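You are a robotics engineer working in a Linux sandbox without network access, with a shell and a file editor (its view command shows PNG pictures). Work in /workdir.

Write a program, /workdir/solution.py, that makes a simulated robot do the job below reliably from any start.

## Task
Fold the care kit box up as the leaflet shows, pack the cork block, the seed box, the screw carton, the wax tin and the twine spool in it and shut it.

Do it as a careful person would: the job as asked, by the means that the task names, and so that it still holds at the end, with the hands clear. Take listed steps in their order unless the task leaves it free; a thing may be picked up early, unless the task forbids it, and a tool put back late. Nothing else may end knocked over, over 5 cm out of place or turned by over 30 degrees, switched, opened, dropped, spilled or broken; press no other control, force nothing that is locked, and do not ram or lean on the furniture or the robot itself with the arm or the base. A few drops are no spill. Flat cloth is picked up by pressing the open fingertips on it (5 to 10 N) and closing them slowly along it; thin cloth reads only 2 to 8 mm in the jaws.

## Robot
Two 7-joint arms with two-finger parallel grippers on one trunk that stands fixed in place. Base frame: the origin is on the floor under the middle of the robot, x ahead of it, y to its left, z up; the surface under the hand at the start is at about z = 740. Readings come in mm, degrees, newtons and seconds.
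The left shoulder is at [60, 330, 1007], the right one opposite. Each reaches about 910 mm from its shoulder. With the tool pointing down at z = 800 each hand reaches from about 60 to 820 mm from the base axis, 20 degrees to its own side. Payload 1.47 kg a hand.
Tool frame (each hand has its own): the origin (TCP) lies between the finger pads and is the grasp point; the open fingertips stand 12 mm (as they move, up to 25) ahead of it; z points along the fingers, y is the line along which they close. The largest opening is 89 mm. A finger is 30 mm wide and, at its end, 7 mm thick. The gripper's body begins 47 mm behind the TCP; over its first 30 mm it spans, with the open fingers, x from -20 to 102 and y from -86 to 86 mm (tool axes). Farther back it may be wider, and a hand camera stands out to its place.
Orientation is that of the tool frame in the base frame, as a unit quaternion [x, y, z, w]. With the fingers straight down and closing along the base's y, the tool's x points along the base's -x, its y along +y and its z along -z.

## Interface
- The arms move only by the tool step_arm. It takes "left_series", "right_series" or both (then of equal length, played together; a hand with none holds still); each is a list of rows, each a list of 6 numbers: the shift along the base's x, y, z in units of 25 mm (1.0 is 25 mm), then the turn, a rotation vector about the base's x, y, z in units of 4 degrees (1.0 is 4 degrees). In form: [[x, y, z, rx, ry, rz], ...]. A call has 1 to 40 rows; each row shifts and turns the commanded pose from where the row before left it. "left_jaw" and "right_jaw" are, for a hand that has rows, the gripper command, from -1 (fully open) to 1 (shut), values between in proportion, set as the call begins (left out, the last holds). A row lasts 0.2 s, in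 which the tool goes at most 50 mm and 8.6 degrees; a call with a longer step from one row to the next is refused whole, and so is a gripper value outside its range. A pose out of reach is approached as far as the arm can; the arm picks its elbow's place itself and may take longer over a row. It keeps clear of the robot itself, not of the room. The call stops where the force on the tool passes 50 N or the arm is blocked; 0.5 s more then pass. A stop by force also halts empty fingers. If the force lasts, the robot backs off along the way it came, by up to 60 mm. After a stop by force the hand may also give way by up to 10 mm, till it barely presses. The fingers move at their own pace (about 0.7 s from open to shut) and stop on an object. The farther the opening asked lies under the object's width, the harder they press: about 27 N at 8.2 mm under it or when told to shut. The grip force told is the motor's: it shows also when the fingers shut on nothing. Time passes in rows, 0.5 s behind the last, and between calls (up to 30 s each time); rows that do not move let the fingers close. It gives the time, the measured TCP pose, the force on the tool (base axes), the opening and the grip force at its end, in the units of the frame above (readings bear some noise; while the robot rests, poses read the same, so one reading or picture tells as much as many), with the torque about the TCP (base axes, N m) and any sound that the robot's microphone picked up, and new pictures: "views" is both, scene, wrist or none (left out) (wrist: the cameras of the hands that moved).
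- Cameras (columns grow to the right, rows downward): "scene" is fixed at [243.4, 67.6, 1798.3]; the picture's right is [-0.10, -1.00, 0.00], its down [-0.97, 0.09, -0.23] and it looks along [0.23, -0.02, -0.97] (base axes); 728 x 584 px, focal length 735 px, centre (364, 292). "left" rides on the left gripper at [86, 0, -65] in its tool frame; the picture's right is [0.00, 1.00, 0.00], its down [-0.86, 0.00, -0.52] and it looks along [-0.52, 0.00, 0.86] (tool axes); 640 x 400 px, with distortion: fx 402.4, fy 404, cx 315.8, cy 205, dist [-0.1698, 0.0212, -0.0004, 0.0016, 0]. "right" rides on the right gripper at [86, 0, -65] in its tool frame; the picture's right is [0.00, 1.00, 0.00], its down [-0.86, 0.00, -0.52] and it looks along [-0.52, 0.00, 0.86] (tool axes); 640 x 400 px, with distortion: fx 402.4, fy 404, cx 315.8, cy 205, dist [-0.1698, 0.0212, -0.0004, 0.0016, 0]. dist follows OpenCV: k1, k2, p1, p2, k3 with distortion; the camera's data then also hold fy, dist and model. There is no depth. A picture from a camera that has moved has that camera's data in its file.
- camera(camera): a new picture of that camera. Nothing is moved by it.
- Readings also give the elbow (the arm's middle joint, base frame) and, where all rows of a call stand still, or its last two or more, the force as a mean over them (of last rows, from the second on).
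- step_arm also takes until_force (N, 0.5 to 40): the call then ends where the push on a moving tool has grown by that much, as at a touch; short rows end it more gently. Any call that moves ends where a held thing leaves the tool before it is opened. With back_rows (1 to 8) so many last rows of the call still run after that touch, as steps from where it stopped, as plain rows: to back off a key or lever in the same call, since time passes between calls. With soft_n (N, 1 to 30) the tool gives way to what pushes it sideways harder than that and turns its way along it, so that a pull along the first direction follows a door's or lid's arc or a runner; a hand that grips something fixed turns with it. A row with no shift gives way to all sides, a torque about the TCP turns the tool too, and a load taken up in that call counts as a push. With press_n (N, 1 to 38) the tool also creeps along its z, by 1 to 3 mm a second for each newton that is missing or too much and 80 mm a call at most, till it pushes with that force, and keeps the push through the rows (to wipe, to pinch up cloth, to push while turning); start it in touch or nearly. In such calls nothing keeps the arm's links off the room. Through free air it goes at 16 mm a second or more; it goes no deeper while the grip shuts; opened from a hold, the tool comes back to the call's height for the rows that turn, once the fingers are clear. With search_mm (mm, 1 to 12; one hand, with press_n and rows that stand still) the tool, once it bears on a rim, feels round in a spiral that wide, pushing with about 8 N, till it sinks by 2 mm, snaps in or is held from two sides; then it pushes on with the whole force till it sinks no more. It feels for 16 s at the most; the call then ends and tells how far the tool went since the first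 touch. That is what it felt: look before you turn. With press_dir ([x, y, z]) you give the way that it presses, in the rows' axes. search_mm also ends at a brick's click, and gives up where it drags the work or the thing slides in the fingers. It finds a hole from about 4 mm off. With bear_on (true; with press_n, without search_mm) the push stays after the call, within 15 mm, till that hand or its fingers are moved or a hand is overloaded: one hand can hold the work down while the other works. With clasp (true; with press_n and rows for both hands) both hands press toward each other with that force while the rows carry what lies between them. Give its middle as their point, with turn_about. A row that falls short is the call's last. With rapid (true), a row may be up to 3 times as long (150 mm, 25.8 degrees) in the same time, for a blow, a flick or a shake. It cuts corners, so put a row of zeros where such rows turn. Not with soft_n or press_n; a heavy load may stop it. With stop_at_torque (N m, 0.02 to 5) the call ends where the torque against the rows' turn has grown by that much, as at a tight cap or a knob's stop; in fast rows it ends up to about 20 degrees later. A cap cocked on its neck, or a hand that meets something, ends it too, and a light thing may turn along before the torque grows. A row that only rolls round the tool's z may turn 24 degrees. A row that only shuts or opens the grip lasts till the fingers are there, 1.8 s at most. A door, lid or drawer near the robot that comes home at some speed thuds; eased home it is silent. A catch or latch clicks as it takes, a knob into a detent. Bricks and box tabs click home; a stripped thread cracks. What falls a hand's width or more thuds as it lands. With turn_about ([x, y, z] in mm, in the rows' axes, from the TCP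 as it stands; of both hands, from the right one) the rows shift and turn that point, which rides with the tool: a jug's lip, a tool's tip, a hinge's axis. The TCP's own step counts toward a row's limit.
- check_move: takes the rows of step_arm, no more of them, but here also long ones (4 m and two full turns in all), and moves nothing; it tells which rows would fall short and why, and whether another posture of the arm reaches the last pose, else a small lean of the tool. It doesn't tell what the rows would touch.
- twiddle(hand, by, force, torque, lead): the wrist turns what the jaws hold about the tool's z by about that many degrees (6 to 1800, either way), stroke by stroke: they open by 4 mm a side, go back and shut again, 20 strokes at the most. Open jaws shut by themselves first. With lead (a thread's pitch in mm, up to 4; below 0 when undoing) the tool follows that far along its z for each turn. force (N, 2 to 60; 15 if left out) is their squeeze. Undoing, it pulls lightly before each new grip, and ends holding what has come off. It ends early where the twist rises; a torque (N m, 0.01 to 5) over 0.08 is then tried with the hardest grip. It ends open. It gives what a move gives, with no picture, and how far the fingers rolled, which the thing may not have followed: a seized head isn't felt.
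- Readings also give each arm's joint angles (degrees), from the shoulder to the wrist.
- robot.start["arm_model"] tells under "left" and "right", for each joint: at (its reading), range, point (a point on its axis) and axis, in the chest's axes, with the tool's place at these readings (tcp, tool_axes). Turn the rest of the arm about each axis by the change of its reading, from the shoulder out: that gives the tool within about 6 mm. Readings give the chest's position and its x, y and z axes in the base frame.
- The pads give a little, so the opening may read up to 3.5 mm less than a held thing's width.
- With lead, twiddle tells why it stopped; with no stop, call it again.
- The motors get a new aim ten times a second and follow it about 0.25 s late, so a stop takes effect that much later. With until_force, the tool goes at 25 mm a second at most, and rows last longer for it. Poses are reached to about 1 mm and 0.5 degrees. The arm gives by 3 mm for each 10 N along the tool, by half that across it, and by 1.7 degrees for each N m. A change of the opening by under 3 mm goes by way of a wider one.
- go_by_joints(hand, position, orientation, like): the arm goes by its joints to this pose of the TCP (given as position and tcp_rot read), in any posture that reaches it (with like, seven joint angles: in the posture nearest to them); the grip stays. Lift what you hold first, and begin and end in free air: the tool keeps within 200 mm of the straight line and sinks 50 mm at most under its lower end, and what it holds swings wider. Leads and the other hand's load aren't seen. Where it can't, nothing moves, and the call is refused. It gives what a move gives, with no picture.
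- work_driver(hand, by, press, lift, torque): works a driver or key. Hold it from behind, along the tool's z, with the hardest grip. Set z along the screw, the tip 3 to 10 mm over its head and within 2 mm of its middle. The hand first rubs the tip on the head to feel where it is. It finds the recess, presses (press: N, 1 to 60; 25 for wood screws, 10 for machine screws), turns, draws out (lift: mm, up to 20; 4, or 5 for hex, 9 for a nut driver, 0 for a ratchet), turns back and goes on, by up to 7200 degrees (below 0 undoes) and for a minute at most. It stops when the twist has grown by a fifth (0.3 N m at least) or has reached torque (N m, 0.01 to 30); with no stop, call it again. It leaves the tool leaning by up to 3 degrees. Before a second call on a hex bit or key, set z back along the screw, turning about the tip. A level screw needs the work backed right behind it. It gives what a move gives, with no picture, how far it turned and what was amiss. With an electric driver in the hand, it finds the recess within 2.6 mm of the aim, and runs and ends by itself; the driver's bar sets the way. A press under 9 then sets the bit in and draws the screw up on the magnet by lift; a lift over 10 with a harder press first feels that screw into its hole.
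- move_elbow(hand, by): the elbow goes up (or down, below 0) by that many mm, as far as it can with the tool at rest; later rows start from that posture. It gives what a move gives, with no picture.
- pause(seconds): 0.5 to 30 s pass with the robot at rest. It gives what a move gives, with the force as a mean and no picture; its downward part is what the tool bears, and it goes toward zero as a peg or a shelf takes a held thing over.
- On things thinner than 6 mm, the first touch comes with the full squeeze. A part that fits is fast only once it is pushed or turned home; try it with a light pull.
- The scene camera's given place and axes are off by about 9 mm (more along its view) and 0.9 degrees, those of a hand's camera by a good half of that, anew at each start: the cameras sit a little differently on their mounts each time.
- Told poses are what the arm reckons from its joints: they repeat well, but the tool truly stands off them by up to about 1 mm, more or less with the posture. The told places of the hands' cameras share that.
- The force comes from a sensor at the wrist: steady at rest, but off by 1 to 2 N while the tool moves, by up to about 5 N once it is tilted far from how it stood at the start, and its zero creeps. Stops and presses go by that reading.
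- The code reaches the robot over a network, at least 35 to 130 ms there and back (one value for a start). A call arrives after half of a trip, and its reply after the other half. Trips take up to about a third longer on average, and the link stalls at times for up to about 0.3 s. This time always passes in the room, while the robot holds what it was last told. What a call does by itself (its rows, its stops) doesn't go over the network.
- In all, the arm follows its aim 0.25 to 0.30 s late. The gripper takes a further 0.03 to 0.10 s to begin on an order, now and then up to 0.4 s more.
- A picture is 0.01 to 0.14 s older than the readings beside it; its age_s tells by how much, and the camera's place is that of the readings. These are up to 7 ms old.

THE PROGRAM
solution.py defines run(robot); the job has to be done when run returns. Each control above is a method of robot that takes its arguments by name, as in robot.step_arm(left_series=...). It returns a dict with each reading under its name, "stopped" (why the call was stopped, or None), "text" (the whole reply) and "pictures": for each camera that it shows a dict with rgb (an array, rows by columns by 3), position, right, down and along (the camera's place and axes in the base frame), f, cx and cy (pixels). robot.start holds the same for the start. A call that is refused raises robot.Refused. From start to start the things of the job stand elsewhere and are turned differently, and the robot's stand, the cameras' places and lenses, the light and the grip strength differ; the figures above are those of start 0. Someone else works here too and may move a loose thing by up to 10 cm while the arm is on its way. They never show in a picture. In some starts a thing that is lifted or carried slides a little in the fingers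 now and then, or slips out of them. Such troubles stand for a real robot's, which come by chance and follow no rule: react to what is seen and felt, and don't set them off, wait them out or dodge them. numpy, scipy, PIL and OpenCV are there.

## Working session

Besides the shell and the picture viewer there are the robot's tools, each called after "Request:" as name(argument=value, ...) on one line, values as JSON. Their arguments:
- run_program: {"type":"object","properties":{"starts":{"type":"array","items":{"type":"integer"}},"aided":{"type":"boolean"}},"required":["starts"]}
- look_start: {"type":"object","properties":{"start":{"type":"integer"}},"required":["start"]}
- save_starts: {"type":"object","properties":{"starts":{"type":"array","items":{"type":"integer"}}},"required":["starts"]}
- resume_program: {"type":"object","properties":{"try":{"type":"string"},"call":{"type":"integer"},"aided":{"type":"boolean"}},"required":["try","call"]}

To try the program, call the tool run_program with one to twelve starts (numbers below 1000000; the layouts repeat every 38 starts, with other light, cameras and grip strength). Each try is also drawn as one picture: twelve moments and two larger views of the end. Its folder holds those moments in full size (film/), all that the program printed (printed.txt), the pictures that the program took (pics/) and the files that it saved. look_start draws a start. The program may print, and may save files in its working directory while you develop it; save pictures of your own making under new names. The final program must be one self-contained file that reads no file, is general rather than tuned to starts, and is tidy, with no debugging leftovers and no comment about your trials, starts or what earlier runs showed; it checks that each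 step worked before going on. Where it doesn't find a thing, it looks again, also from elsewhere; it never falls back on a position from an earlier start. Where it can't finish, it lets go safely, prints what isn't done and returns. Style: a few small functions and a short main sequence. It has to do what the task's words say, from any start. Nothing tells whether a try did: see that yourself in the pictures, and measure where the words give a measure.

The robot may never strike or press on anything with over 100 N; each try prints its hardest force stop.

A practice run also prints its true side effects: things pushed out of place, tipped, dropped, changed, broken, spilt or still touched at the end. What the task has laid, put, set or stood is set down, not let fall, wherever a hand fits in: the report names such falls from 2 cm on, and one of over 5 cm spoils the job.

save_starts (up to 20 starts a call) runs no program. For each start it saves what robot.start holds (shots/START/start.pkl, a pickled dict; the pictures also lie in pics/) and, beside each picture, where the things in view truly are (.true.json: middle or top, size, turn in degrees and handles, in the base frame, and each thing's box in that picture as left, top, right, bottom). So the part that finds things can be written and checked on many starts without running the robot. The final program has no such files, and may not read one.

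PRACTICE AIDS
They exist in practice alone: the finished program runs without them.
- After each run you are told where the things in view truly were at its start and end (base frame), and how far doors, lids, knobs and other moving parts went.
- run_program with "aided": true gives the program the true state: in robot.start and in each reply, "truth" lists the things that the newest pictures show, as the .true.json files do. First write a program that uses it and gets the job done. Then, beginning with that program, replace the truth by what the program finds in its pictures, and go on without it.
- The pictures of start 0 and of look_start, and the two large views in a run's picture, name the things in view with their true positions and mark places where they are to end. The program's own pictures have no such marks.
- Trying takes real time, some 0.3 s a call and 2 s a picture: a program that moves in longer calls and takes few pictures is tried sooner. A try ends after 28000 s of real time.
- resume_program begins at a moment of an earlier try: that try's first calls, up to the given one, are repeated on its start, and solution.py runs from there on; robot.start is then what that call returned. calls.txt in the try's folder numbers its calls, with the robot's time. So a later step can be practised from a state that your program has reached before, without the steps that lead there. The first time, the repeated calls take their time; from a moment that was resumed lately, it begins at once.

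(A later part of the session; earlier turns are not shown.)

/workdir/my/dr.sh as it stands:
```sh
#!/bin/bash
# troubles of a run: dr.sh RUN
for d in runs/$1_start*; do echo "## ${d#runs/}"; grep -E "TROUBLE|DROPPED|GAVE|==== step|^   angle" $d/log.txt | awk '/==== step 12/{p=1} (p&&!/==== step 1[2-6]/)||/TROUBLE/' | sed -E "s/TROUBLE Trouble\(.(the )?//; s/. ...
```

Request:
run_program(starts=[92,79,133,231,173,90,167,125], aided=true)

```text
start 92: the program ran to its end; ended at 852 s after 484 calls; force stops 2, the hardest at 50 N; side effects: none; picture: runs/073_start92/film.png
truly, at the start (base frame, mm): care kit box middle [529.0, -213.0, 742.0], turned -180.0 degrees; cork block middle [573.0, 140.0, 763.0], turned 165.0 degrees; care kit box inside top [529.0, -215.0, 743.0], turned -180.0 degrees; seed box middle [591.0, 40.0, 762.0], turned 166.0 degrees; screw carton middle [501.0, 71.0, 765.0], turned 157.0 degrees; wax tin middle [646.0, 211.0, 763.0], turned 162.0 degrees; twine spool middle [555.0, 240.0, 767.0], turned 162.0 degrees; care kit box right side middle [406.0, -214.0, 742.0], turned to 0.0 degrees (shut 90.0, open 0.0); goods board middle [574.0, 142.0, 746.0], turned 162.0 degrees; care kit box right front ear middle [406.0, -116.0, 742.0], turned to -0.0 degrees (shut 90.0, open 0.0); care kit box right back ear middle [407.0, -309.0, 741.0], turned to 0.0 degrees (shut 90.0, open 0.0); care kit box front wall middle [529.0, -117.0, 742.0], turned to -0.0 degrees (shut 90.0, open 0.0); care kit box back wall middle [530.0, -309.0, 742.0], turned to 0.3 degrees (shut 90.0, open 0.0); care kit box wall top middle [529.0, -92.0, 742.0], turned to 0.0 degrees (shut 90.0, open 0.0); care kit box inner wall middle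 [529.0, -68.0, 742.0], turned to 0.0 degrees (shut 90.0, open 0.0); care kit box right lid wing middle [417.0, -403.0, 743.0], turned to -0.0 degrees (shut 90.0, open 0.0)
truly, at the end (base frame, mm): care kit box middle [470.0, -185.0, 741.0], turned -90.0 degrees; cork block middle [451.0, -243.0, 754.0], turned 180.0 degrees; care kit box inside top [472.0, -185.0, 743.0], turned -90.0 degrees; seed box middle [450.0, -184.0, 753.0], turned 180.0 degrees; screw carton middle [447.0, -127.0, 756.0], turned 0.0 degrees; wax tin middle [510.0, -198.0, 754.0], turned 121.0 degrees; twine spool middle [512.0, -131.0, 758.0], turned 123.0 degrees; care kit box right lid wing middle [472.0, -283.0, 766.0], turned to 87.9 degrees (shut 90.0, open 0.0); care kit box right side middle [469.0, -287.0, 763.0], turned to 89.3 degrees (shut 90.0, open 0.0); care kit box right back ear middle [540.0, -263.0, 763.0], turned to 89.5 degrees (shut 90.0, open 0.0); care kit box lid middle [475.0, -185.0, 782.0], turned to 92.2 degrees (shut 90.0, open 0.0); care kit box wall top middle [399.0, -185.0, 785.0], turned to 85.8 degrees (shut 90.0, open 0.0); care kit box lid flap middle [406.0, -185.0, 763.0], turned to 87.9 degrees (shut 90.0, open 0.0); care kit box inner wall middle [403.0, -185.0, 764.0], turned to 93.3 degrees (shut 90.0, open 0.0); care kit box back wall middle [544.0, -185.0, 763.0], turned to 89.6 degrees (shut 90.0, open 0.0); care kit box front wall middle [396.0, -185.0, 763.0], turned to 89.3 degrees (shut 90.0, open 0.0)
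truly, parts that move: care kit box right side turns from 90 (shut) to 0 (open) degrees: 0 at the start, 0 to 145.1 on the way, 89.3 at the end; care kit box right front ear turns from 90 (shut) to 0 (open) degrees: -0 at the start, -25.1 to 148.6 on the way, 89.5 at the end; care kit box right back ear turns from 90 (shut) to 0 (open) degrees: 0 at the start, -25.1 to 149.5 on the way, 89.5 at the end; care kit box front wall turns from 90 (shut) to 0 (open) degrees: -0 at the start, -0.1 to 90.6 on the way, 89.3 at the end; care kit box back wall turns from 90 (shut) to 0 (open) degrees: 0.3 at the start, -0.2 to 90.6 on the way, 89.6 at the end; care kit box wall top turns from 90 (shut) to 0 (open) degrees: 0 at the start, 0 to 130.5 on the way, 85.8 at the end; care kit box inner wall turns from 90 (shut) to 0 (open) degrees: 0 at the start, 0 to 108.6 on the way, 93.3 at the end; care kit box right lid wing turns from 90 (shut) to 0 (open) degrees: -0 at the start, -0.5 to 151.8 on the way, 87.9 at the end
The box is folded, packed and shut.

start 79: the program ran to its end; ended at 663 s after 366 calls; force stops 0; side effects: none; picture: runs/073_start79/film.png
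truly, at the start (base frame, mm): care kit box middle [530.0, -230.0, 741.0], turned -90.0 degrees; cork block middle [557.0, 103.0, 763.0], turned 179.0 degrees; care kit box inside top [531.0, -230.0, 743.0], turned -90.0 degrees; seed box middle [599.0, 10.0, 762.0], turned -180.0 degrees; screw carton middle [504.0, 19.0, 765.0], turned 171.0 degrees; wax tin middle [611.0, 190.0, 763.0], turned 176.0 degrees; twine spool middle [516.0, 196.0, 767.0], turned 176.0 degrees; goods board middle [558.0, 105.0, 746.0], turned 176.0 degrees; care kit box left front ear middle [431.0, -108.0, 741.0], turned to -0.0 degrees (shut 90.0, open 0.0); care kit box inner wall middle [385.0, -232.0, 741.0], turned to -0.0 degrees (shut 90.0, open 0.0); care kit box wall top middle [409.0, -231.0, 741.0], turned to -0.0 degrees (shut 90.0, open 0.0); care kit box front wall middle [434.0, -231.0, 741.0], turned to -0.0 degrees (shut 90.0, open 0.0); care kit box left side middle [529.0, -107.0, 741.0], turned to 0.0 degrees (shut 90.0, open 0.0); care kit box left back ear middle [624.0, -107.0, 741.0], turned to 0.0 degrees (shut 90.0, open 0.0); care kit leaflet middle [861.0, 101.0, 873.0], turned -82.0 degrees; care kit box right front ear middle [433.0, -354.0, 741.0], turned to -0.0 degrees (shut 90.0, open 0.0)
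truly, at the end (base frame, mm): care kit box middle [470.0, -205.0, 741.0], turned -90.0 degrees; cork block middle [449.0, -261.0, 754.0], turned 180.0 degrees; care kit box inside top [471.0, -205.0, 743.0], turned -90.0 degrees; seed box middle [448.0, -204.0, 753.0], turned 180.0 degrees; screw carton middle [446.0, -147.0, 756.0], turned 180.0 degrees; wax tin middle [506.0, -217.0, 754.0], turned 135.0 degrees; twine spool middle [508.0, -150.0, 758.0], turned 136.0 degrees; care kit box right lid wing middle [472.0, -302.0, 766.0], turned to 88.4 degrees (shut 90.0, open 0.0); care kit box right side middle [469.0, -306.0, 763.0], turned to 89.3 degrees (shut 90.0, open 0.0); care kit box right back ear middle [540.0, -282.0, 763.0], turned to 89.5 degrees (shut 90.0, open 0.0); care kit box lid middle [475.0, -205.0, 782.0], turned to 92.3 degrees (shut 90.0, open 0.0); care kit box wall top middle [399.0, -204.0, 785.0], turned to 85.9 degrees (shut 90.0, open 0.0); care kit box lid flap middle [406.0, -204.0, 763.0], turned to 87.9 degrees (shut 90.0, open 0.0); care kit box inner wall middle [403.0, -204.0, 764.0], turned to 93.2 degrees (shut 90.0, open 0.0); care kit box back wall middle [544.0, -205.0, 763.0], turned to 89.7 degrees (shut 90.0, open 0.0); care kit box front wall middle [395.0, -204.0, 763.0], turned to 89.3 degrees (shut 90.0, open 0.0)
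truly, parts that move: care kit box left front ear turns from 90 (shut) to 0 (open) degrees: -0 at the start, -22.4 to 148.9 on the way, 89.5 at the end; care kit box inner wall turns from 90 (shut) to 0 (open) degrees: -0 at the start, -0 to 108.8 on the way, 93.2 at the end; care kit box wall top turns from 90 (shut) to 0 (open) degrees: -0 at the start, -0 to 130.7 on the way, 85.9 at the end; care kit box front wall turns from 90 (shut) to 0 (open) degrees: -0 at the start, -0 to 90.6 on the way, 89.3 at the end; care kit box left side turns from 90 (shut) to 0 (open) degrees: 0 at the start, -0.1 to 144.1 on the way, 88.9 at the end; care kit box left back ear turns from 90 (shut) to 0 (open) degrees: 0 at the start, -22.3 to 151.8 on the way, 84.3 at the end; care kit box right front ear turns from 90 (shut) to 0 (open) degrees: -0 at the start, -24.9 to 149 on the way, 89.5 at the end; care kit box back wall turns from 90 (shut) to 0 (open) degrees: -0 at the start, -0.2 to 90.6 on the way, 89.7 at the end
The box is folded, packed and shut.

start 133: the program ran to its end; ended at 971 s after 494 calls; force stops 7, the hardest at 54 N; side effects: none; picture: runs/073_start133/film.png
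truly, at the start (base frame, mm): care kit box middle [566.0, -283.0, 741.0], turned -77.0 degrees; cork block middle [602.0, 77.0, 763.0], turned 97.0 degrees; care kit box inside top [568.0, -283.0, 743.0], turned -77.0 degrees; seed box middle [515.0, 23.0, 762.0], turned 98.0 degrees; screw carton middle [511.0, 119.0, 765.0], turned 89.0 degrees; wax tin middle [695.0, 35.0, 763.0], turned 94.0 degrees; twine spool middle [688.0, 131.0, 767.0], turned 94.0 degrees; care kit box front wall middle [472.0, -304.0, 741.0], turned to -0.0 degrees (shut 90.0, open 0.0); care kit box back wall middle [659.0, -262.0, 741.0], turned to -0.0 degrees (shut 90.0, open 0.0); care kit box wall top middle [448.0, -310.0, 741.0], turned to -0.0 degrees (shut 90.0, open 0.0); care kit box right side middle [593.0, -403.0, 741.0], turned to 0.0 degrees (shut 90.0, open 0.0); care kit box left side middle [539.0, -163.0, 741.0], turned to 0.0 degrees (shut 90.0, open 0.0); care kit box inner wall middle [424.0, -315.0, 741.0], turned to -0.0 degrees (shut 90.0, open 0.0); care kit box right front ear middle [497.0, -425.0, 741.0], turned to -0.0 degrees (shut 90.0, open 0.0); care kit box right back ear middle [686.0, -383.0, 741.0], turned to 0.0 degrees (shut 90.0, open 0.0); care kit box left front ear middle [444.0, -185.0, 741.0], turned to -0.0 degrees (shut 90.0, open 0.0)
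truly, at the end (base frame, mm): care kit box middle [485.0, -193.0, 741.0], turned -88.0 degrees; cork block middle [466.0, -250.0, 754.0], turned 3.0 degrees; care kit box inside top [486.0, -193.0, 743.0], turned -88.0 degrees; seed box middle [464.0, -193.0, 753.0], turned 3.0 degrees; screw carton middle [468.0, -136.0, 756.0], turned 0.0 degrees; wax tin middle [528.0, -203.0, 754.0], turned 66.0 degrees; twine spool middle [523.0, -134.0, 758.0], turned 57.0 degrees; care kit box lid flap middle [655.0, -187.0, 893.0], turned to 67.1 degrees (shut 90.0, open 0.0); care kit box lid middle [632.0, -188.0, 819.0], turned to 36.1 degrees (shut 90.0, open 0.0); care kit box left lid wing middle [615.0, -90.0, 830.0], turned to 84.5 degrees (shut 90.0, open 0.0); care kit box right lid wing middle [623.0, -286.0, 830.0], turned to 86.7 degrees (shut 90.0, open 0.0); care kit box wall top middle [414.0, -196.0, 785.0], turned to 87.4 degrees (shut 90.0, open 0.0); care kit box front wall middle [410.0, -196.0, 763.0], turned to 89.3 degrees (shut 90.0, open 0.0); care kit box inner wall middle [417.0, -196.0, 764.0], turned to 91.6 degrees (shut 90.0, open 0.0); care kit box left back ear middle [554.0, -113.0, 763.0], turned to 86.3 degrees (shut 90.0, open 0.0); care kit box back wall middle [578.0, -190.0, 750.0], turned to 24.4 degrees (shut 90.0, open 0.0)
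truly, parts that move: care kit box front wall turns from 90 (shut) to 0 (open) degrees: -0 at the start, -0 to 90.6 on the way, 89.3 at the end; care kit box back wall turns from 90 (shut) to 0 (open) degrees: -0 at the start, -0.2 to 58.5 on the way, 24.4 at the end; care kit box wall top turns from 90 (shut) to 0 (open) degrees: -0 at the start, -0 to 129.8 on the way, 87.4 at the end; care kit box right side turns from 90 (shut) to 0 (open) degrees: 0 at the start, 0 to 145.7 on the way, 89 at the end; care kit box left side turns from 90 (shut) to 0 (open) degrees: 0 at the start, -0.5 to 141.3 on the way, 89 at the end; care kit box inner wall turns from 90 (shut) to 0 (open) degrees: -0 at the start, -0 to 108.4 on the way, 91.6 at the end; care kit box right front ear turns from 90 (shut) to 0 (open) degrees: -0 at the start, -26.8 to 148.8 on the way, 89.5 at the end; care kit box right back ear turns from 90 (shut) to 0 (open) degrees: 0 at the start, -26.8 to 145.8 on the way, 81 at the end
Stopped: stopped in row 31 (right hand): the force on the tool passed its limit at 52 N (the readings are from after the stop); the commanded pose is now the measured one. Not done: shutting the lid.

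start 231: the program ran to its end; ended at 714 s after 381 calls; force stops 0; side effects: none; picture: runs/073_start231/film.png
truly, at the start (base frame, mm): care kit box middle [530.0, -230.0, 741.0], turned -90.0 degrees; cork block middle [557.0, 103.0, 763.0], turned 179.0 degrees; care kit box inside top [531.0, -230.0, 743.0], turned -90.0 degrees; seed box middle [599.0, 10.0, 762.0], turned -180.0 degrees; screw carton middle [504.0, 19.0, 765.0], turned 171.0 degrees; wax tin middle [611.0, 190.0, 763.0], turned 176.0 degrees; twine spool middle [516.0, 196.0, 767.0], turned 176.0 degrees; care kit box front wall middle [434.0, -231.0, 741.0], turned to -0.0 degrees (shut 90.0, open 0.0); care kit box wall top middle [409.0, -231.0, 741.0], turned to -0.0 degrees (shut 90.0, open 0.0); care kit box inner wall middle [385.0, -232.0, 741.0], turned to -0.0 degrees (shut 90.0, open 0.0); care kit box right front ear middle [433.0, -354.0, 741.0], turned to -0.0 degrees (shut 90.0, open 0.0); care kit box left front ear middle [431.0, -108.0, 741.0], turned to -0.0 degrees (shut 90.0, open 0.0); care kit box right side middle [531.0, -354.0, 741.0], turned to 0.0 degrees (shut 90.0, open 0.0); care kit box left side middle [529.0, -107.0, 741.0], turned to 0.0 degrees (shut 90.0, open 0.0); care kit box back wall middle [626.0, -230.0, 741.0], turned to -0.0 degrees (shut 90.0, open 0.0); care kit box right back ear middle [626.0, -352.0, 741.0], turned to 0.0 degrees (shut 90.0, open 0.0)
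truly, at the end (base frame, mm): care kit box middle [470.0, -206.0, 741.0], turned -90.0 degrees; cork block middle [449.0, -262.0, 754.0], turned 180.0 degrees; care kit box inside top [471.0, -206.0, 743.0], turned -90.0 degrees; seed box middle [450.0, -206.0, 753.0], turned 180.0 degrees; screw carton middle [447.0, -149.0, 756.0], turned 180.0 degrees; wax tin middle [509.0, -217.0, 754.0], turned 136.0 degrees; twine spool middle [513.0, -152.0, 758.0], turned 136.0 degrees; care kit box right lid wing middle [472.0, -304.0, 767.0], turned to 87.4 degrees (shut 90.0, open 0.0); care kit box right side middle [469.0, -308.0, 763.0], turned to 89.1 degrees (shut 90.0, open 0.0); care kit box right back ear middle [540.0, -284.0, 763.0], turned to 89.5 degrees (shut 90.0, open 0.0); care kit box lid middle [475.0, -206.0, 783.0], turned to 91.2 degrees (shut 90.0, open 0.0); care kit box wall top middle [399.0, -206.0, 785.0], turned to 84.7 degrees (shut 90.0, open 0.0); care kit box lid flap middle [406.0, -206.0, 765.0], turned to 88.9 degrees (shut 90.0, open 0.0); care kit box inner wall middle [402.0, -206.0, 764.0], turned to 94.3 degrees (shut 90.0, open 0.0); care kit box back wall middle [544.0, -206.0, 763.0], turned to 89.7 degrees (shut 90.0, open 0.0); care kit box front wall middle [395.0, -206.0, 763.0], turned to 89.3 degrees (shut 90.0, open 0.0)
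truly, parts that move: care kit box front wall turns from 90 (shut) to 0 (open) degrees: -0 at the start, -0 to 90.6 on the way, 89.3 at the end; care kit box wall top turns from 90 (shut) to 0 (open) degrees: -0 at the start, -0 to 131.3 on the way, 84.7 at the end; care kit box inner wall turns from 90 (shut) to 0 (open) degrees: -0 at the start, -0 to 108.6 on the way, 94.3 at the end; care kit box right front ear turns from 90 (shut) to 0 (open) degrees: -0 at the start, -22.1 to 149.8 on the way, 89.5 at the end; care kit box left front ear turns from 90 (shut) to 0 (open) degrees: -0 at the start, -23.1 to 149.9 on the way, 89.5 at the end; care kit box right side turns from 90 (shut) to 0 (open) degrees: 0 at the start, 0 to 144 on the way, 89.1 at the end; care kit box left side turns from 90 (shut) to 0 (open) degrees: 0 at the start, -0.1 to 144.3 on the way, 88.8 at the end; care kit box back wall turns from 90 (shut) to 0 (open) degrees: -0 at the start, -0.2 to 90.6 on the way, 89.7 at the end
The box is folded, packed and shut.

start 173: the program ran to its end; ended at 683 s after 393 calls; force stops 0; side effects: none; picture: runs/073_start173/film.png
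truly, at the start (base frame, mm): care kit box middle [555.0, -201.0, 741.0], turned -106.0 degrees; cork block middle [545.0, 154.0, 763.0], turned 27.0 degrees; care kit box inside top [557.0, -201.0, 743.0], turned -106.0 degrees; seed box middle [464.0, 217.0, 762.0], turned 28.0 degrees; screw carton middle [553.0, 254.0, 765.0], turned 19.0 degrees; wax tin middle [538.0, 52.0, 763.0], turned 24.0 degrees; twine spool middle [625.0, 92.0, 767.0], turned 24.0 degrees; care kit box front wall middle [463.0, -174.0, 741.0], turned to -0.0 degrees (shut 90.0, open 0.0); care kit box wall top middle [439.0, -167.0, 741.0], turned to -0.0 degrees (shut 90.0, open 0.0); care kit box right front ear middle [427.0, -292.0, 741.0], turned to -0.0 degrees (shut 90.0, open 0.0); care kit box inner wall middle [416.0, -161.0, 741.0], turned to 0.0 degrees (shut 90.0, open 0.0); care kit box right side middle [521.0, -319.0, 741.0], turned to 0.0 degrees (shut 90.0, open 0.0); care kit box back wall middle [647.0, -228.0, 741.0], turned to -0.0 degrees (shut 90.0, open 0.0); care kit box left front ear middle [496.0, -56.0, 741.0], turned to -0.0 degrees (shut 90.0, open 0.0); care kit box right back ear middle [613.0, -345.0, 741.0], turned to 0.0 degrees (shut 90.0, open 0.0); care kit box left side middle [590.0, -83.0, 741.0], turned to 0.0 degrees (shut 90.0, open 0.0)
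truly, at the end (base frame, mm): care kit box middle [467.0, -157.0, 741.0], turned -90.0 degrees; cork block middle [445.0, -214.0, 754.0], turned 1.0 degrees; care kit box inside top [469.0, -157.0, 743.0], turned -90.0 degrees; seed box middle [446.0, -156.0, 753.0], turned 0.0 degrees; screw carton middle [440.0, -99.0, 756.0], turned 1.0 degrees; wax tin middle [504.0, -170.0, 754.0], turned 5.0 degrees; twine spool middle [507.0, -102.0, 758.0], turned -6.0 degrees; care kit box right lid wing middle [471.0, -254.0, 766.0], turned to 88.5 degrees (shut 90.0, open 0.0); care kit box right side middle [468.0, -259.0, 763.0], turned to 89.3 degrees (shut 90.0, open 0.0); care kit box right back ear middle [539.0, -234.0, 763.0], turned to 89.5 degrees (shut 90.0, open 0.0); care kit box lid middle [472.0, -157.0, 782.0], turned to 92.0 degrees (shut 90.0, open 0.0); care kit box wall top middle [396.0, -158.0, 785.0], turned to 85.2 degrees (shut 90.0, open 0.0); care kit box lid flap middle [403.0, -157.0, 763.0], turned to 88.1 degrees (shut 90.0, open 0.0); care kit box inner wall middle [400.0, -158.0, 764.0], turned to 93.8 degrees (shut 90.0, open 0.0); care kit box back wall middle [541.0, -156.0, 763.0], turned to 89.7 degrees (shut 90.0, open 0.0); care kit box front wall middle [393.0, -158.0, 763.0], turned to 89.3 degrees (shut 90.0, open 0.0)
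truly, parts that move: care kit box front wall turns from 90 (shut) to 0 (open) degrees: -0 at the start, -0 to 90.5 on the way, 89.3 at the end; care kit box wall top turns from 90 (shut) to 0 (open) degrees: -0 at the start, -0 to 130.6 on the way, 85.2 at the end; care kit box right front ear turns from 90 (shut) to 0 (open) degrees: -0 at the start, -26.6 to 147 on the way, 89.5 at the end; care kit box inner wall turns from 90 (shut) to 0 (open) degrees: 0 at the start, 0 to 107.9 on the way, 93.8 at the end; care kit box right side turns from 90 (shut) to 0 (open) degrees: 0 at the start, 0 to 145.6 on the way, 89.3 at the end; care kit box back wall turns from 90 (shut) to 0 (open) degrees: -0 at the start, -0.2 to 90.6 on the way, 89.7 at the end; care kit box left front ear turns from 90 (shut) to 0 (open) degrees: -0 at the start, -21.4 to 149.8 on the way, 89.5 at the end; care kit box right back ear turns from 90 (shut) to 0 (open) degrees: 0 at the start, -26.6 to 149.3 on the way, 89.5 at the end
The box is folded, packed and shut.

start 90: the program ran to its end; ended at 652 s after 375 calls; force stops 0; side effects: none; picture: runs/073_start90/film.png
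truly, at the start (base frame, mm): care kit box middle [590.0, -160.0, 741.0], turned -100.0 degrees; cork block middle [501.0, 154.0, 763.0], turned 101.0 degrees; care kit box inside top [591.0, -160.0, 743.0], turned -100.0 degrees; seed box middle [419.0, 94.0, 762.0], turned 102.0 degrees; screw carton middle [407.0, 189.0, 765.0], turned 93.0 degrees; wax tin middle [597.0, 119.0, 763.0], turned 98.0 degrees; twine spool middle [584.0, 214.0, 767.0], turned 98.0 degrees; goods board middle [503.0, 154.0, 746.0], turned 98.0 degrees; care kit box inner wall middle [447.0, -135.0, 741.0], turned to 0.0 degrees (shut 90.0, open 0.0); care kit box wall top middle [471.0, -139.0, 741.0], turned to -0.0 degrees (shut 90.0, open 0.0); care kit leaflet middle [848.0, 231.0, 873.0], turned -76.0 degrees; care kit box front wall middle [495.0, -143.0, 741.0], turned to -0.0 degrees (shut 90.0, open 0.0); care kit box right front ear middle [472.0, -264.0, 741.0], turned to -0.0 degrees (shut 90.0, open 0.0); care kit box left front ear middle [515.0, -22.0, 741.0], turned to -0.0 degrees (shut 90.0, open 0.0); care kit box right side middle [568.0, -281.0, 741.0], turned to 0.0 degrees (shut 90.0, open 0.0); care kit box left side middle [611.0, -39.0, 741.0], turned to 0.0 degrees (shut 90.0, open 0.0)
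truly, at the end (base frame, mm): care kit box middle [470.0, -141.0, 741.0], turned -89.0 degrees; cork block middle [449.0, -198.0, 754.0], turned 1.0 degrees; care kit box inside top [472.0, -141.0, 743.0], turned -89.0 degrees; seed box middle [449.0, -140.0, 753.0], turned 1.0 degrees; screw carton middle [446.0, -83.0, 756.0], turned 1.0 degrees; wax tin middle [511.0, -152.0, 754.0], turned 69.0 degrees; twine spool middle [512.0, -84.0, 758.0], turned 59.0 degrees; care kit box right lid wing middle [474.0, -238.0, 765.0], turned to 90.3 degrees (shut 90.0, open 0.0); care kit box right side middle [471.0, -243.0, 763.0], turned to 89.4 degrees (shut 90.0, open 0.0); care kit box right back ear middle [542.0, -218.0, 763.0], turned to 89.5 degrees (shut 90.0, open 0.0); care kit box lid middle [475.0, -141.0, 781.0], turned to 92.5 degrees (shut 90.0, open 0.0); care kit box wall top middle [399.0, -142.0, 785.0], turned to 86.0 degrees (shut 90.0, open 0.0); care kit box inner wall middle [403.0, -142.0, 764.0], turned to 93.1 degrees (shut 90.0, open 0.0); care kit box lid flap middle [406.0, -142.0, 761.0], turned to 87.7 degrees (shut 90.0, open 0.0); care kit box back wall middle [544.0, -140.0, 763.0], turned to 90.0 degrees (shut 90.0, open 0.0); care kit box front wall middle [396.0, -142.0, 763.0], turned to 89.3 degrees (shut 90.0, open 0.0)
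truly, parts that move: care kit box inner wall turns from 90 (shut) to 0 (open) degrees: 0 at the start, 0 to 108.4 on the way, 93.1 at the end; care kit box wall top turns from 90 (shut) to 0 (open) degrees: -0 at the start, -0 to 128.2 on the way, 86 at the end; care kit box front wall turns from 90 (shut) to 0 (open) degrees: -0 at the start, -0 to 90.6 on the way, 89.3 at the end; care kit box right front ear turns from 90 (shut) to 0 (open) degrees: -0 at the start, -26.4 to 148.1 on the way, 89.5 at the end; care kit box left front ear turns from 90 (shut) to 0 (open) degrees: -0 at the start, -16.8 to 149.9 on the way, 89.5 at the end; care kit box right side turns from 90 (shut) to 0 (open) degrees: 0 at the start, 0 to 145.5 on the way, 89.4 at the end; care kit box left side turns from 90 (shut) to 0 (open) degrees: 0 at the start, -0.1 to 142.1 on the way, 88.8 at the end; care kit box back wall turns from 90 (shut) to 0 (open) degrees: -0 at the start, -0.2 to 90.6 on the way, 90 at the end
The box is folded, packed and shut.

start 167: the program ran to its end; ended at 677 s after 383 calls; force stops 0; side effects: none; picture: runs/073_start167/film.png
truly, at the start (base frame, mm): care kit box middle [590.0, -150.0, 741.0], turned -113.0 degrees; cork block middle [583.0, 214.0, 763.0], turned 14.0 degrees; care kit box inside top [592.0, -150.0, 743.0], turned -113.0 degrees; seed box middle [518.0, 293.0, 762.0], turned 15.0 degrees; screw carton middle [613.0, 310.0, 765.0], turned 6.0 degrees; wax tin middle [553.0, 117.0, 763.0], turned 11.0 degrees; twine spool middle [647.0, 135.0, 767.0], turned 11.0 degrees; goods board middle [583.0, 212.0, 746.0], turned 11.0 degrees; care kit box inner wall middle [456.0, -93.0, 741.0], turned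 to -0.0 degrees (shut 90.0, open 0.0); care kit box wall top middle [479.0, -103.0, 741.0], turned to -0.0 degrees (shut 90.0, open 0.0); care kit box front wall middle [502.0, -113.0, 741.0], turned to -0.0 degrees (shut 90.0, open 0.0); care kit box right front ear middle [452.0, -225.0, 741.0], turned to -0.0 degrees (shut 90.0, open 0.0); care kit box left front ear middle [547.0, 2.0, 741.0], turned to -0.0 degrees (shut 90.0, open 0.0); care kit box right side middle [542.0, -263.0, 741.0], turned to 0.0 degrees (shut 90.0, open 0.0); care kit box left side middle [638.0, -36.0, 741.0], turned to 0.0 degrees (shut 90.0, open 0.0)
truly, at the end (base frame, mm): care kit box middle [486.0, -142.0, 741.0], turned -91.0 degrees; cork block middle [461.0, -199.0, 754.0], turned -1.0 degrees; care kit box inside top [488.0, -142.0, 743.0], turned -91.0 degrees; seed box middle [464.0, -140.0, 753.0], turned -2.0 degrees; screw carton middle [463.0, -83.0, 756.0], turned -1.0 degrees; wax tin middle [523.0, -155.0, 754.0], turned -20.0 degrees; twine spool middle [527.0, -88.0, 758.0], turned -31.0 degrees; care kit box right lid wing middle [487.0, -240.0, 768.0], turned to 87.3 degrees (shut 90.0, open 0.0); care kit box right side middle [484.0, -244.0, 763.0], turned to 89.1 degrees (shut 90.0, open 0.0); care kit box right back ear middle [556.0, -220.0, 763.0], turned to 89.5 degrees (shut 90.0, open 0.0); care kit box lid middle [491.0, -142.0, 784.0], turned to 90.4 degrees (shut 90.0, open 0.0); care kit box wall top middle [415.0, -141.0, 785.0], turned to 85.0 degrees (shut 90.0, open 0.0); care kit box lid flap middle [422.0, -141.0, 766.0], turned to 89.7 degrees (shut 90.0, open 0.0); care kit box inner wall middle [419.0, -141.0, 764.0], turned to 94.1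 degrees (shut 90.0, open 0.0); care kit box back wall middle [560.0, -143.0, 763.0], turned to 90.0 degrees (shut 90.0, open 0.0); care kit box front wall middle [412.0, -141.0, 763.0], turned to 89.3 degrees (shut 90.0, open 0.0)
truly, parts that move: care kit box inner wall turns from 90 (shut) to 0 (open) degrees: -0 at the start, -0 to 108.7 on the way, 94.1 at the end; care kit box wall top turns from 90 (shut) to 0 (open) degrees: -0 at the start, -0 to 129.6 on the way, 85 at the end; care kit box front wall turns from 90 (shut) to 0 (open) degrees: -0 at the start, -0.1 to 90.6 on the way, 89.3 at the end; care kit box right front ear turns from 90 (shut) to 0 (open) degrees: -0 at the start, -23.7 to 145.6 on the way, 89.5 at the end; care kit box left front ear turns from 90 (shut) to 0 (open) degrees: -0 at the start, -17.1 to 150.6 on the way, 89.5 at the end; care kit box right side turns from 90 (shut) to 0 (open) degrees: 0 at the start, 0 to 144.6 on the way, 89.1 at the end; care kit box left side turns from 90 (shut) to 0 (open) degrees: 0 at the start, -0.1 to 142.1 on the way, 88.8 at the end; care kit box right back ear turns from 90 (shut) to 0 (open) degrees: 0 at the start, -23.7 to 150.8 on the way, 89.5 at the end
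The box is folded, packed and shut.

start 125: the program ran to its end; ended at 459 s after 286 calls; force stops 6, the hardest at 59 N; side effects: none; picture: runs/073_start125/film.png
truly, at the start (base frame, mm): care kit box middle [580.0, -138.0, 741.0], turned -131.0 degrees; cork block middle [524.0, 199.0, 763.0], turned -161.0 degrees; care kit box inside top [582.0, -139.0, 743.0], turned -131.0 degrees; seed box middle [595.0, 125.0, 762.0], turned -160.0 degrees; screw carton middle [502.0, 101.0, 765.0], turned -169.0 degrees; wax tin middle [545.0, 298.0, 763.0], turned -164.0 degrees; twine spool middle [453.0, 272.0, 767.0], turned -164.0 degrees; care kit box right front ear middle [426.0, -166.0, 741.0], turned to -0.0 degrees (shut 90.0, open 0.0); care kit box right side middle [500.0, -231.0, 741.0], turned to 0.0 degrees (shut 90.0, open 0.0); care kit box front wall middle [508.0, -75.0, 741.0], turned to -0.0 degrees (shut 90.0, open 0.0); care kit box wall top middle [489.0, -59.0, 741.0], turned to -0.0 degrees (shut 90.0, open 0.0); care kit box inner wall middle [471.0, -43.0, 741.0], turned to 0.0 degrees (shut 90.0, open 0.0); goods board middle [523.0, 200.0, 746.0], turned -164.0 degrees; care kit box right back ear middle [572.0, -293.0, 741.0], turned to 0.0 degrees (shut 90.0, open 0.0); care kit box back wall middle [653.0, -200.0, 741.0], turned to -0.0 degrees (shut 90.0, open 0.0); care kit box left front ear middle [587.0, 19.0, 741.0], turned to -0.0 degrees (shut 90.0, open 0.0)
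truly, at the end (base frame, mm): care kit box middle [502.0, -149.0, 741.0], turned -81.0 degrees; cork block middle [524.0, 199.0, 763.0], turned -161.0 degrees; care kit box inside top [504.0, -149.0, 743.0], turned -81.0 degrees; seed box middle [595.0, 125.0, 762.0], turned -160.0 degrees; screw carton middle [502.0, 101.0, 765.0], turned -169.0 degrees; wax tin middle [545.0, 298.0, 763.0], turned -164.0 degrees; twine spool middle [453.0, 272.0, 767.0], turned -164.0 degrees; care kit box inner wall middle [394.0, -167.0, 799.0], turned to 2.2 degrees (shut 90.0, open 0.0); care kit box right front ear middle [442.0, -239.0, 768.0], turned to 83.5 degrees (shut 90.0, open 0.0); care kit box wall top middle [398.0, -166.0, 775.0], turned to 34.9 degrees (shut 90.0, open 0.0); care kit box left back ear middle [562.0, -56.0, 768.0], turned to 83.4 degrees (shut 90.0, open 0.0); care kit box left side middle [485.0, -44.0, 763.0], turned to 77.8 degrees (shut 90.0, open 0.0); care kit box front wall middle [414.0, -163.0, 757.0], turned to 44.2 degrees (shut 90.0, open 0.0); care kit box right side middle [519.0, -253.0, 763.0], turned to 79.0 degrees (shut 90.0, open 0.0); care kit box left front ear middle [416.0, -82.0, 768.0], turned to 81.2 degrees (shut 90.0, open 0.0); care kit box right back ear middle [588.0, -218.0, 767.0], turned to 83.0 degrees (shut 90.0, open 0.0)
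truly, parts that move: care kit box right front ear turns from 90 (shut) to 0 (open) degrees: -0 at the start, -21.3 to 150.5 on the way, 83.5 at the end; care kit box right side turns from 90 (shut) to 0 (open) degrees: 0 at the start, 0 to 143.7 on the way, 79 at the end; care kit box front wall turns from 90 (shut) to 0 (open) degrees: -0 at the start, -0.1 to 89.3 on the way, 44.2 at the end; care kit box wall top turns from 90 (shut) to 0 (open) degrees: -0 at the start, -0.4 to 65.5 on the way, 34.9 at the end; care kit box inner wall turns from 90 (shut) to 0 (open) degrees: 0 at the start, 0 to 15.1 on the way, 2.2 at the end; care kit box right back ear turns from 90 (shut) to 0 (open) degrees: 0 at the start, -21.2 to 150.6 on the way, 83 at the end; care kit box back wall turns from 90 (shut) to 0 (open) degrees: -0 at the start, -0.1 to 0.3 on the way, 0 at the end; care kit box left front ear turns from 90 (shut) to 0 (open) degrees: -0 at the start, -23.2 to 146.5 on the way, 81.2 at the end
Stopped: stopped in row 3 (right hand): the force on the tool passed its limit at 58 N (the readings are from after the stop); the commanded pose is now the measured one. Not done: locking the front wall; folding the right wing; folding the flap; folding the left wing; raising the back wall; packing the cork block; packing the seed box; packing the screw carton; packing the wax tin; packing the twine spool; shutting the lid.
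```

```bash
cd /workdir; my/dr.sh 073; sed -n '/==== step 6/,/TROUBLE/p' runs/073_start125/log.txt | cut -c1-200 | head -90
```

```text
## 073_start125
stopped in row 9 (right hand);stopped in row 2 (right hand);box has been moved (confirm);stopped in row 9 (right hand);stopped in row 3 (right hand);box has been moved (confirm);stopped in row 8 (right hand);stopped in row 3 (right hand);
## 073_start133
right hand doesn't hold the box down (bear_on);box has been moved (confirm);SHUT@410;stopped in row 31 (right hand);stopped in row 31 (right hand);stopped in row 31 (right hand);stopped in row 31 (right hand);stopped in row 31 (right hand);box has been moved (confirm);stopped in row 31 (right hand);stopped in row 31 (right hand);
## 073_start167
SHUT@363; angle 91;
## 073_start173
is not in the hand (require_held);SHUT@373; angle 91;
## 073_start231
SHUT@361; angle 91;
## 073_start79
SHUT@346; angle 91;
## 073_start90
SHUT@355; angle 95;
## 073_start92
stopped in row 11 (left hand);DRAG;is not in the hand (require_held);SHUT@464; angle 92;
==== step 6 creasing the front wall after call 129 t 210.8 10:52:32
130 t212 ease_off<pin<crease_front_wall L [-3.2 71.6  6.9] F[ 0.3 -0.2  0.2] g0.0
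131 t214 pin<crease_front_wall L [48.1 71.4 66.2] F[0.3 0.  0.1] g0.0 R [  -1.  -135.3  145.7] F[0.2 0.  0.1] g0.0
132 t215 locate<confirm<pin R [   0.  -135.5  146. ] F[0.2 0.1 0.2] g0.0
133 look<locate<confirm PIC right box 473.0 -140.0 -3.0 lbe=84 ls=81 lfe=81 rs=81 rbe=84 rfe=84
   recognise True err [-0.3 -1.2  0.5] agree 0.95 was off [ 1.1 -1.4  0.5]
134 t217 pin<crease_front_wall L [48.5 72.1  9.4] F[ 0.1 -0.1  0.2] g0.0
135 t219 press<bear_on<bear_on L [45.9 73.5  1.4] F[ 0.8  1.7 37.5] g0.0
136 t221 locate<confirm<pin R [   0.6 -134.7  145.8] F[ 0.1 -0.2  0.1] g0.0
137 look<locate<confirm PIC right box 473.0 -140.0 -3.0 lbe=84 ls=81 lfe=81 rs=81 rbe=84
   recognise True err [-0.3 -0.8  0.5] agree 0.98 was off [-0.3 -1.2  0.5]
138 t224 crease_front_wall R [-185.2  -25.3   95.9] F[ 0.  -0.2  0.3] g0.0
139 t226 pry_up<crease_front_wall R [-183.6  -24.9   18.5] F[ 0.  -0.2  0.3] g0.0
140 t228 pry_up<crease_front_wall R [-182.7  -25.4   -7. ] F[-0.1 -0.   0.3] g0.0
141 t232 press<pry_up<crease_front_wall R [-165.8  -26.9   36.3] F[-6.1 -2.2  0.9] g0.0
142 t236 crease_front_wall R [-88.2 -23.   34.7] F[-3.7  0.5  0.8] g0.0
143 t238 crease_front_wall R [-140.2  -40.2   90.1] F[0.2 0.2 0.1] g0.0
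144 t241 locate<crease_front_wall R [   0.2 -134.8  146.4] F[ 0.2 -0.1  0.4] g0.0
145 look<locate<crease_front_wall PIC right box 475.0 -141.0 -2.0 lbe=84 ls=80 lfe=81 rs=80 fw=44 rbe=84
   recognise True err [-0.6 -1.2  0.3] agree 0.96 was off [-2.3  0.1 -0.5]
   shows False 3/17
==== step 7 locking the front wall after call 145 t 241.2 10:53:31
146 t243 ease_off<pin<raise_front_wall L [44.8 73.9  2.4] F[ 0.1 -0.1  0.3] g0.0
147 t245 pin<raise_front_wall<lock_front_wall L [48.2 71.8 66.1] F[0.1 0.  0.2] g0.0 R [  59.8 -130.   146.1] F[ 0.  -0.1  0.1] g0.0
148 t246 locate<confirm<pin R [  59.8 -130.   146.1] F[-0.1 -0.   0.1] g0.0
149 look<locate<confirm PIC right box 474.0 -141.0 -2.0 lbe=84 ls=80 lfe=81 rbe=84 rs=80 fw=44 wt=10
   recognise True err [-0.4 -1.4  0.3] agree 1.00 was off [ 0.4 -1.2  0.3]
150 t247 pin<raise_front_wall<lock_front_wall L [48.2 71.7  8.3] F[-0.1 -0.2  0.2] g0.0
151 t250 press<bear_on<bear_on L [45.8 73.6  1.5] F[ 0.9  1.7 37.5] g0.0
152 t252 locate<confirm<pin R [  60.5 -129.7  145.9] F[-0.   0.1  0.2] g0.0
153 look<locate<confirm PIC right box 474.0 -141.0 -2.0 lbe=84 ls=80 lfe=81 fw=44 rbe=84 rs=80
   recognise True err [-0.1 -1.3  0.3] agree 1.00 was off [-0.4 -1.4  0.3]
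154 t254 raise_front_wall<lock_front_wall R [-101.3  -53.6    1.6] F[-1.7 -0.1  2.3] g88.5
155 t255 raise_front_wall<lock_front_wall R [-93.5 -54.5   0.3] F[-4.9 -1.2  8.2] g64.7
   shows False 1/5
156 t257 raise_front_wall<lock_front_wall R [-67.3 -54.7  16.5] F[-2.2 -0.6  3. ] g64.1
157 t258 raise_front_wall<lock_front_wall R [-58.8 -53.5  29.5] F[-2.2 -0.1  1.2] g64.1
158 t261 raise_front_wall<lock_front_wall L [47.  74.   2.4] F[-0.6  0.5  4.5] g0.0 R [-47.6 -52.9  23.9] F[-0.9 -0.1  0.7] g68.0 !! stopped in row 9 (right hand): the force on the tool passed its lim
TROUBLE Trouble('stopped in row 9 (right hand): the force on the tool passed its limit at 59 N (the readings are from after the stop); the commanded pose is now the measured one') move<raise_front_wal
```

```bash
cd /workdir; sed -n '/==== step 11/,/==== step 12/p' runs/073_start133/log.txt | cut -c1-200; sed -n '/==== step 17/,/TROUBLE/p' runs/073_start133/log.txt | cut -c1-220 | head -40
```

```text
==== step 11 raising the back wall after call 275 t 487.1 11:01:02
276 t489 ease_off<raise_back_wall R [177.7 -49.2   9.6] F[-0.1 -0.6 -0.3] g0.0
277 t492 raise_back_wall L [  0.5 134.7 146.7] F[0.  0.3 0.1] g0.0 R [  60.1 -134.4  145.8] F[ 0.2 -0.5 -0.1] g0.0
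278 t493 locate<confirm<raise_back_wall R [  60.2 -134.5  145.7] F[ 0.1 -0.5 -0.4] g0.0
279 look<locate<confirm PIC right box 407.0 -195.0 -1.0 ls=89 rbe=80 rs=89 lfe=90 lbe=86 wt=82 rlw=89 iw=97 fw=89
   recognise True err [0.2 1.  1.6] agree 1.00 was off [ 0.9 -0.2  1.5]
280 t495 grip_front_wall<raise_back_wall L [-71.8  69.3  65.1] F[-0.1  0.3  0.1] g34.8
281 t496 grip_front_wall<raise_back_wall L [-69.9  70.4  20.6] F[0.2 0.2 0. ] g34.8
282 t498 grip<grip_front_wall<raise_back_wall L [-69.7  70.4  20.5] F[0.  0.  0.1] g9.6
283 t501 lift_lid_by_flap<raise_back_wall R [265.7 -49.7  66.8] F[-0.3 -0.3 -0.6] g60.3
284 t502 lift_lid_by_flap<raise_back_wall R [265.4 -50.5  11.7] F[-0.  -0.2 -0.2] g60.3
285 t503 lift_lid_by_flap<raise_back_wall R [259.3 -50.2  13.3] F[ 2.6 -0.6  1.1] g20.7
286 t505 lift_lid_by_flap<raise_back_wall R [256.6 -49.   13. ] F[ 1.8 -0.3  3.6] g2.7
287 t510 lift_lid_by_flap<raise_back_wall R [250.3 -49.8  11. ] F[ 2.2 -1.3  2.2] g3.3
288 t517 lift_lid_by_flap<raise_back_wall R [174.2 -49.  160.7] F[ 0.3 -1.6 -1.3] g3.3
289 t519 lift_lid_by_flap<raise_back_wall R [239.8 -47.6  90.7] F[-1.2 -0.9 -1. ] g3.3
290 t521 grip<lift_lid_by_flap<raise_back_wall R [240.2 -47.9  91. ] F[-0.3 -0.5 -0.2] g44.7
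291 t523 lift_lid_by_flap<raise_back_wall R [240.3 -48.8 136. ] F[-0.3 -0.5  0. ] g44.7
292 t527 push_back_wall_up<raise_back_wall R [290.8 -41.2  38.7] F[-0.1 -0.5 -0.6] g0.0
293 t535 push_back_wall_up<raise_back_wall R [ 44.7 -39.5 135.4] F[ 1.1 -0.4  0. ] g0.0
294 t538 push_back_wall_up<raise_back_wall R [265.7 -40.1 169.4] F[-0.6 -0.4 -0.3] g0.0
295 t541 raise_back_wall R [ 118.8 -228.9  170.9] F[-0.  -0.3 -0.2] g0.0
296 t542 grip<release_front_wall<raise_back_wall L [-70.   70.5  20.7] F[0.  0.3 0. ] g34.5
297 t544 release_front_wall<raise_back_wall L [-19.7 189.6 146.3] F[0.3 0.1 0.2] g34.5
298 t546 locate<raise_back_wall R [  19.9 -131.3  146.2] F[-0.2 -0.5 -0.5] g0.0
299 look<locate<raise_back_wall PIC right box 408.0 -193.0 1.0 rlw=89 rs=89 rbe=81 ls=89 lfe=90 llw=86 wt=84 lbe=86 l=31
   recognise True err [0.1 2.4 1.2] agree 1.00 was off [-0.8 -0.9 -0.4]
   shows False 2/5
==== step 12 packing the cork block after call 299 t 546.1 11:03:12
==== step 17 shutting the lid after call 410 t 743.1 11:07:58
411 t746 confirm_tray<shut_lid L [-20.1 190.1 145.5] F[ 0.5  0.5 -0.3] g88.8
412 t748 locate<confirm<confirm_tray R [  19.4 -132.3  146.4] F[ 0.3  0.2 -0.1] g0.0
413 look<locate<confirm PIC right box 495.0 -193.0 0.0 rlw=89 rs=89 rbe=81 ls=89 lfe=90 wt=85 l=30 llw=86 lf=67
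   recognise True err [0.1 1.  1.3] agree 1.00 was off [-0.7  1.7  1.5]
414 t751 confirm_tray<shut_lid R [  21.  -278.4  145.4] F[0.  0.2 0. ] g0.0
415 t753 brace_front_wall<shut_lid L [-120.5   59.7  167.2] F[0.5 0.3 0. ] g88.8
416 t756 brace_front_wall<shut_lid L [-86.1   0.2  13.3] F[ 0.4  0.2 -0.1] g88.8
417 t762 swing_lid_over<shut_lid R [240.5  -1.1  85.5] F[ 0.3  0.1 -0.8] g0.0
418 t769 swing_lid_over<shut_lid R [ 59.8   2.3 101.7] F[2.  0.3 0.4] g0.0 !! stopped in row 31 (right hand): the force on the tool passed its limit at 51 N (the readings are from after the stop); the commanded pose is n
TROUBLE Trouble('stopped in row 31 (right hand): the force on the tool passed its limit at 51 N (the readings are from after the stop); the commanded pose is now the measured one') move<swing_lid_over<shut_lid
```

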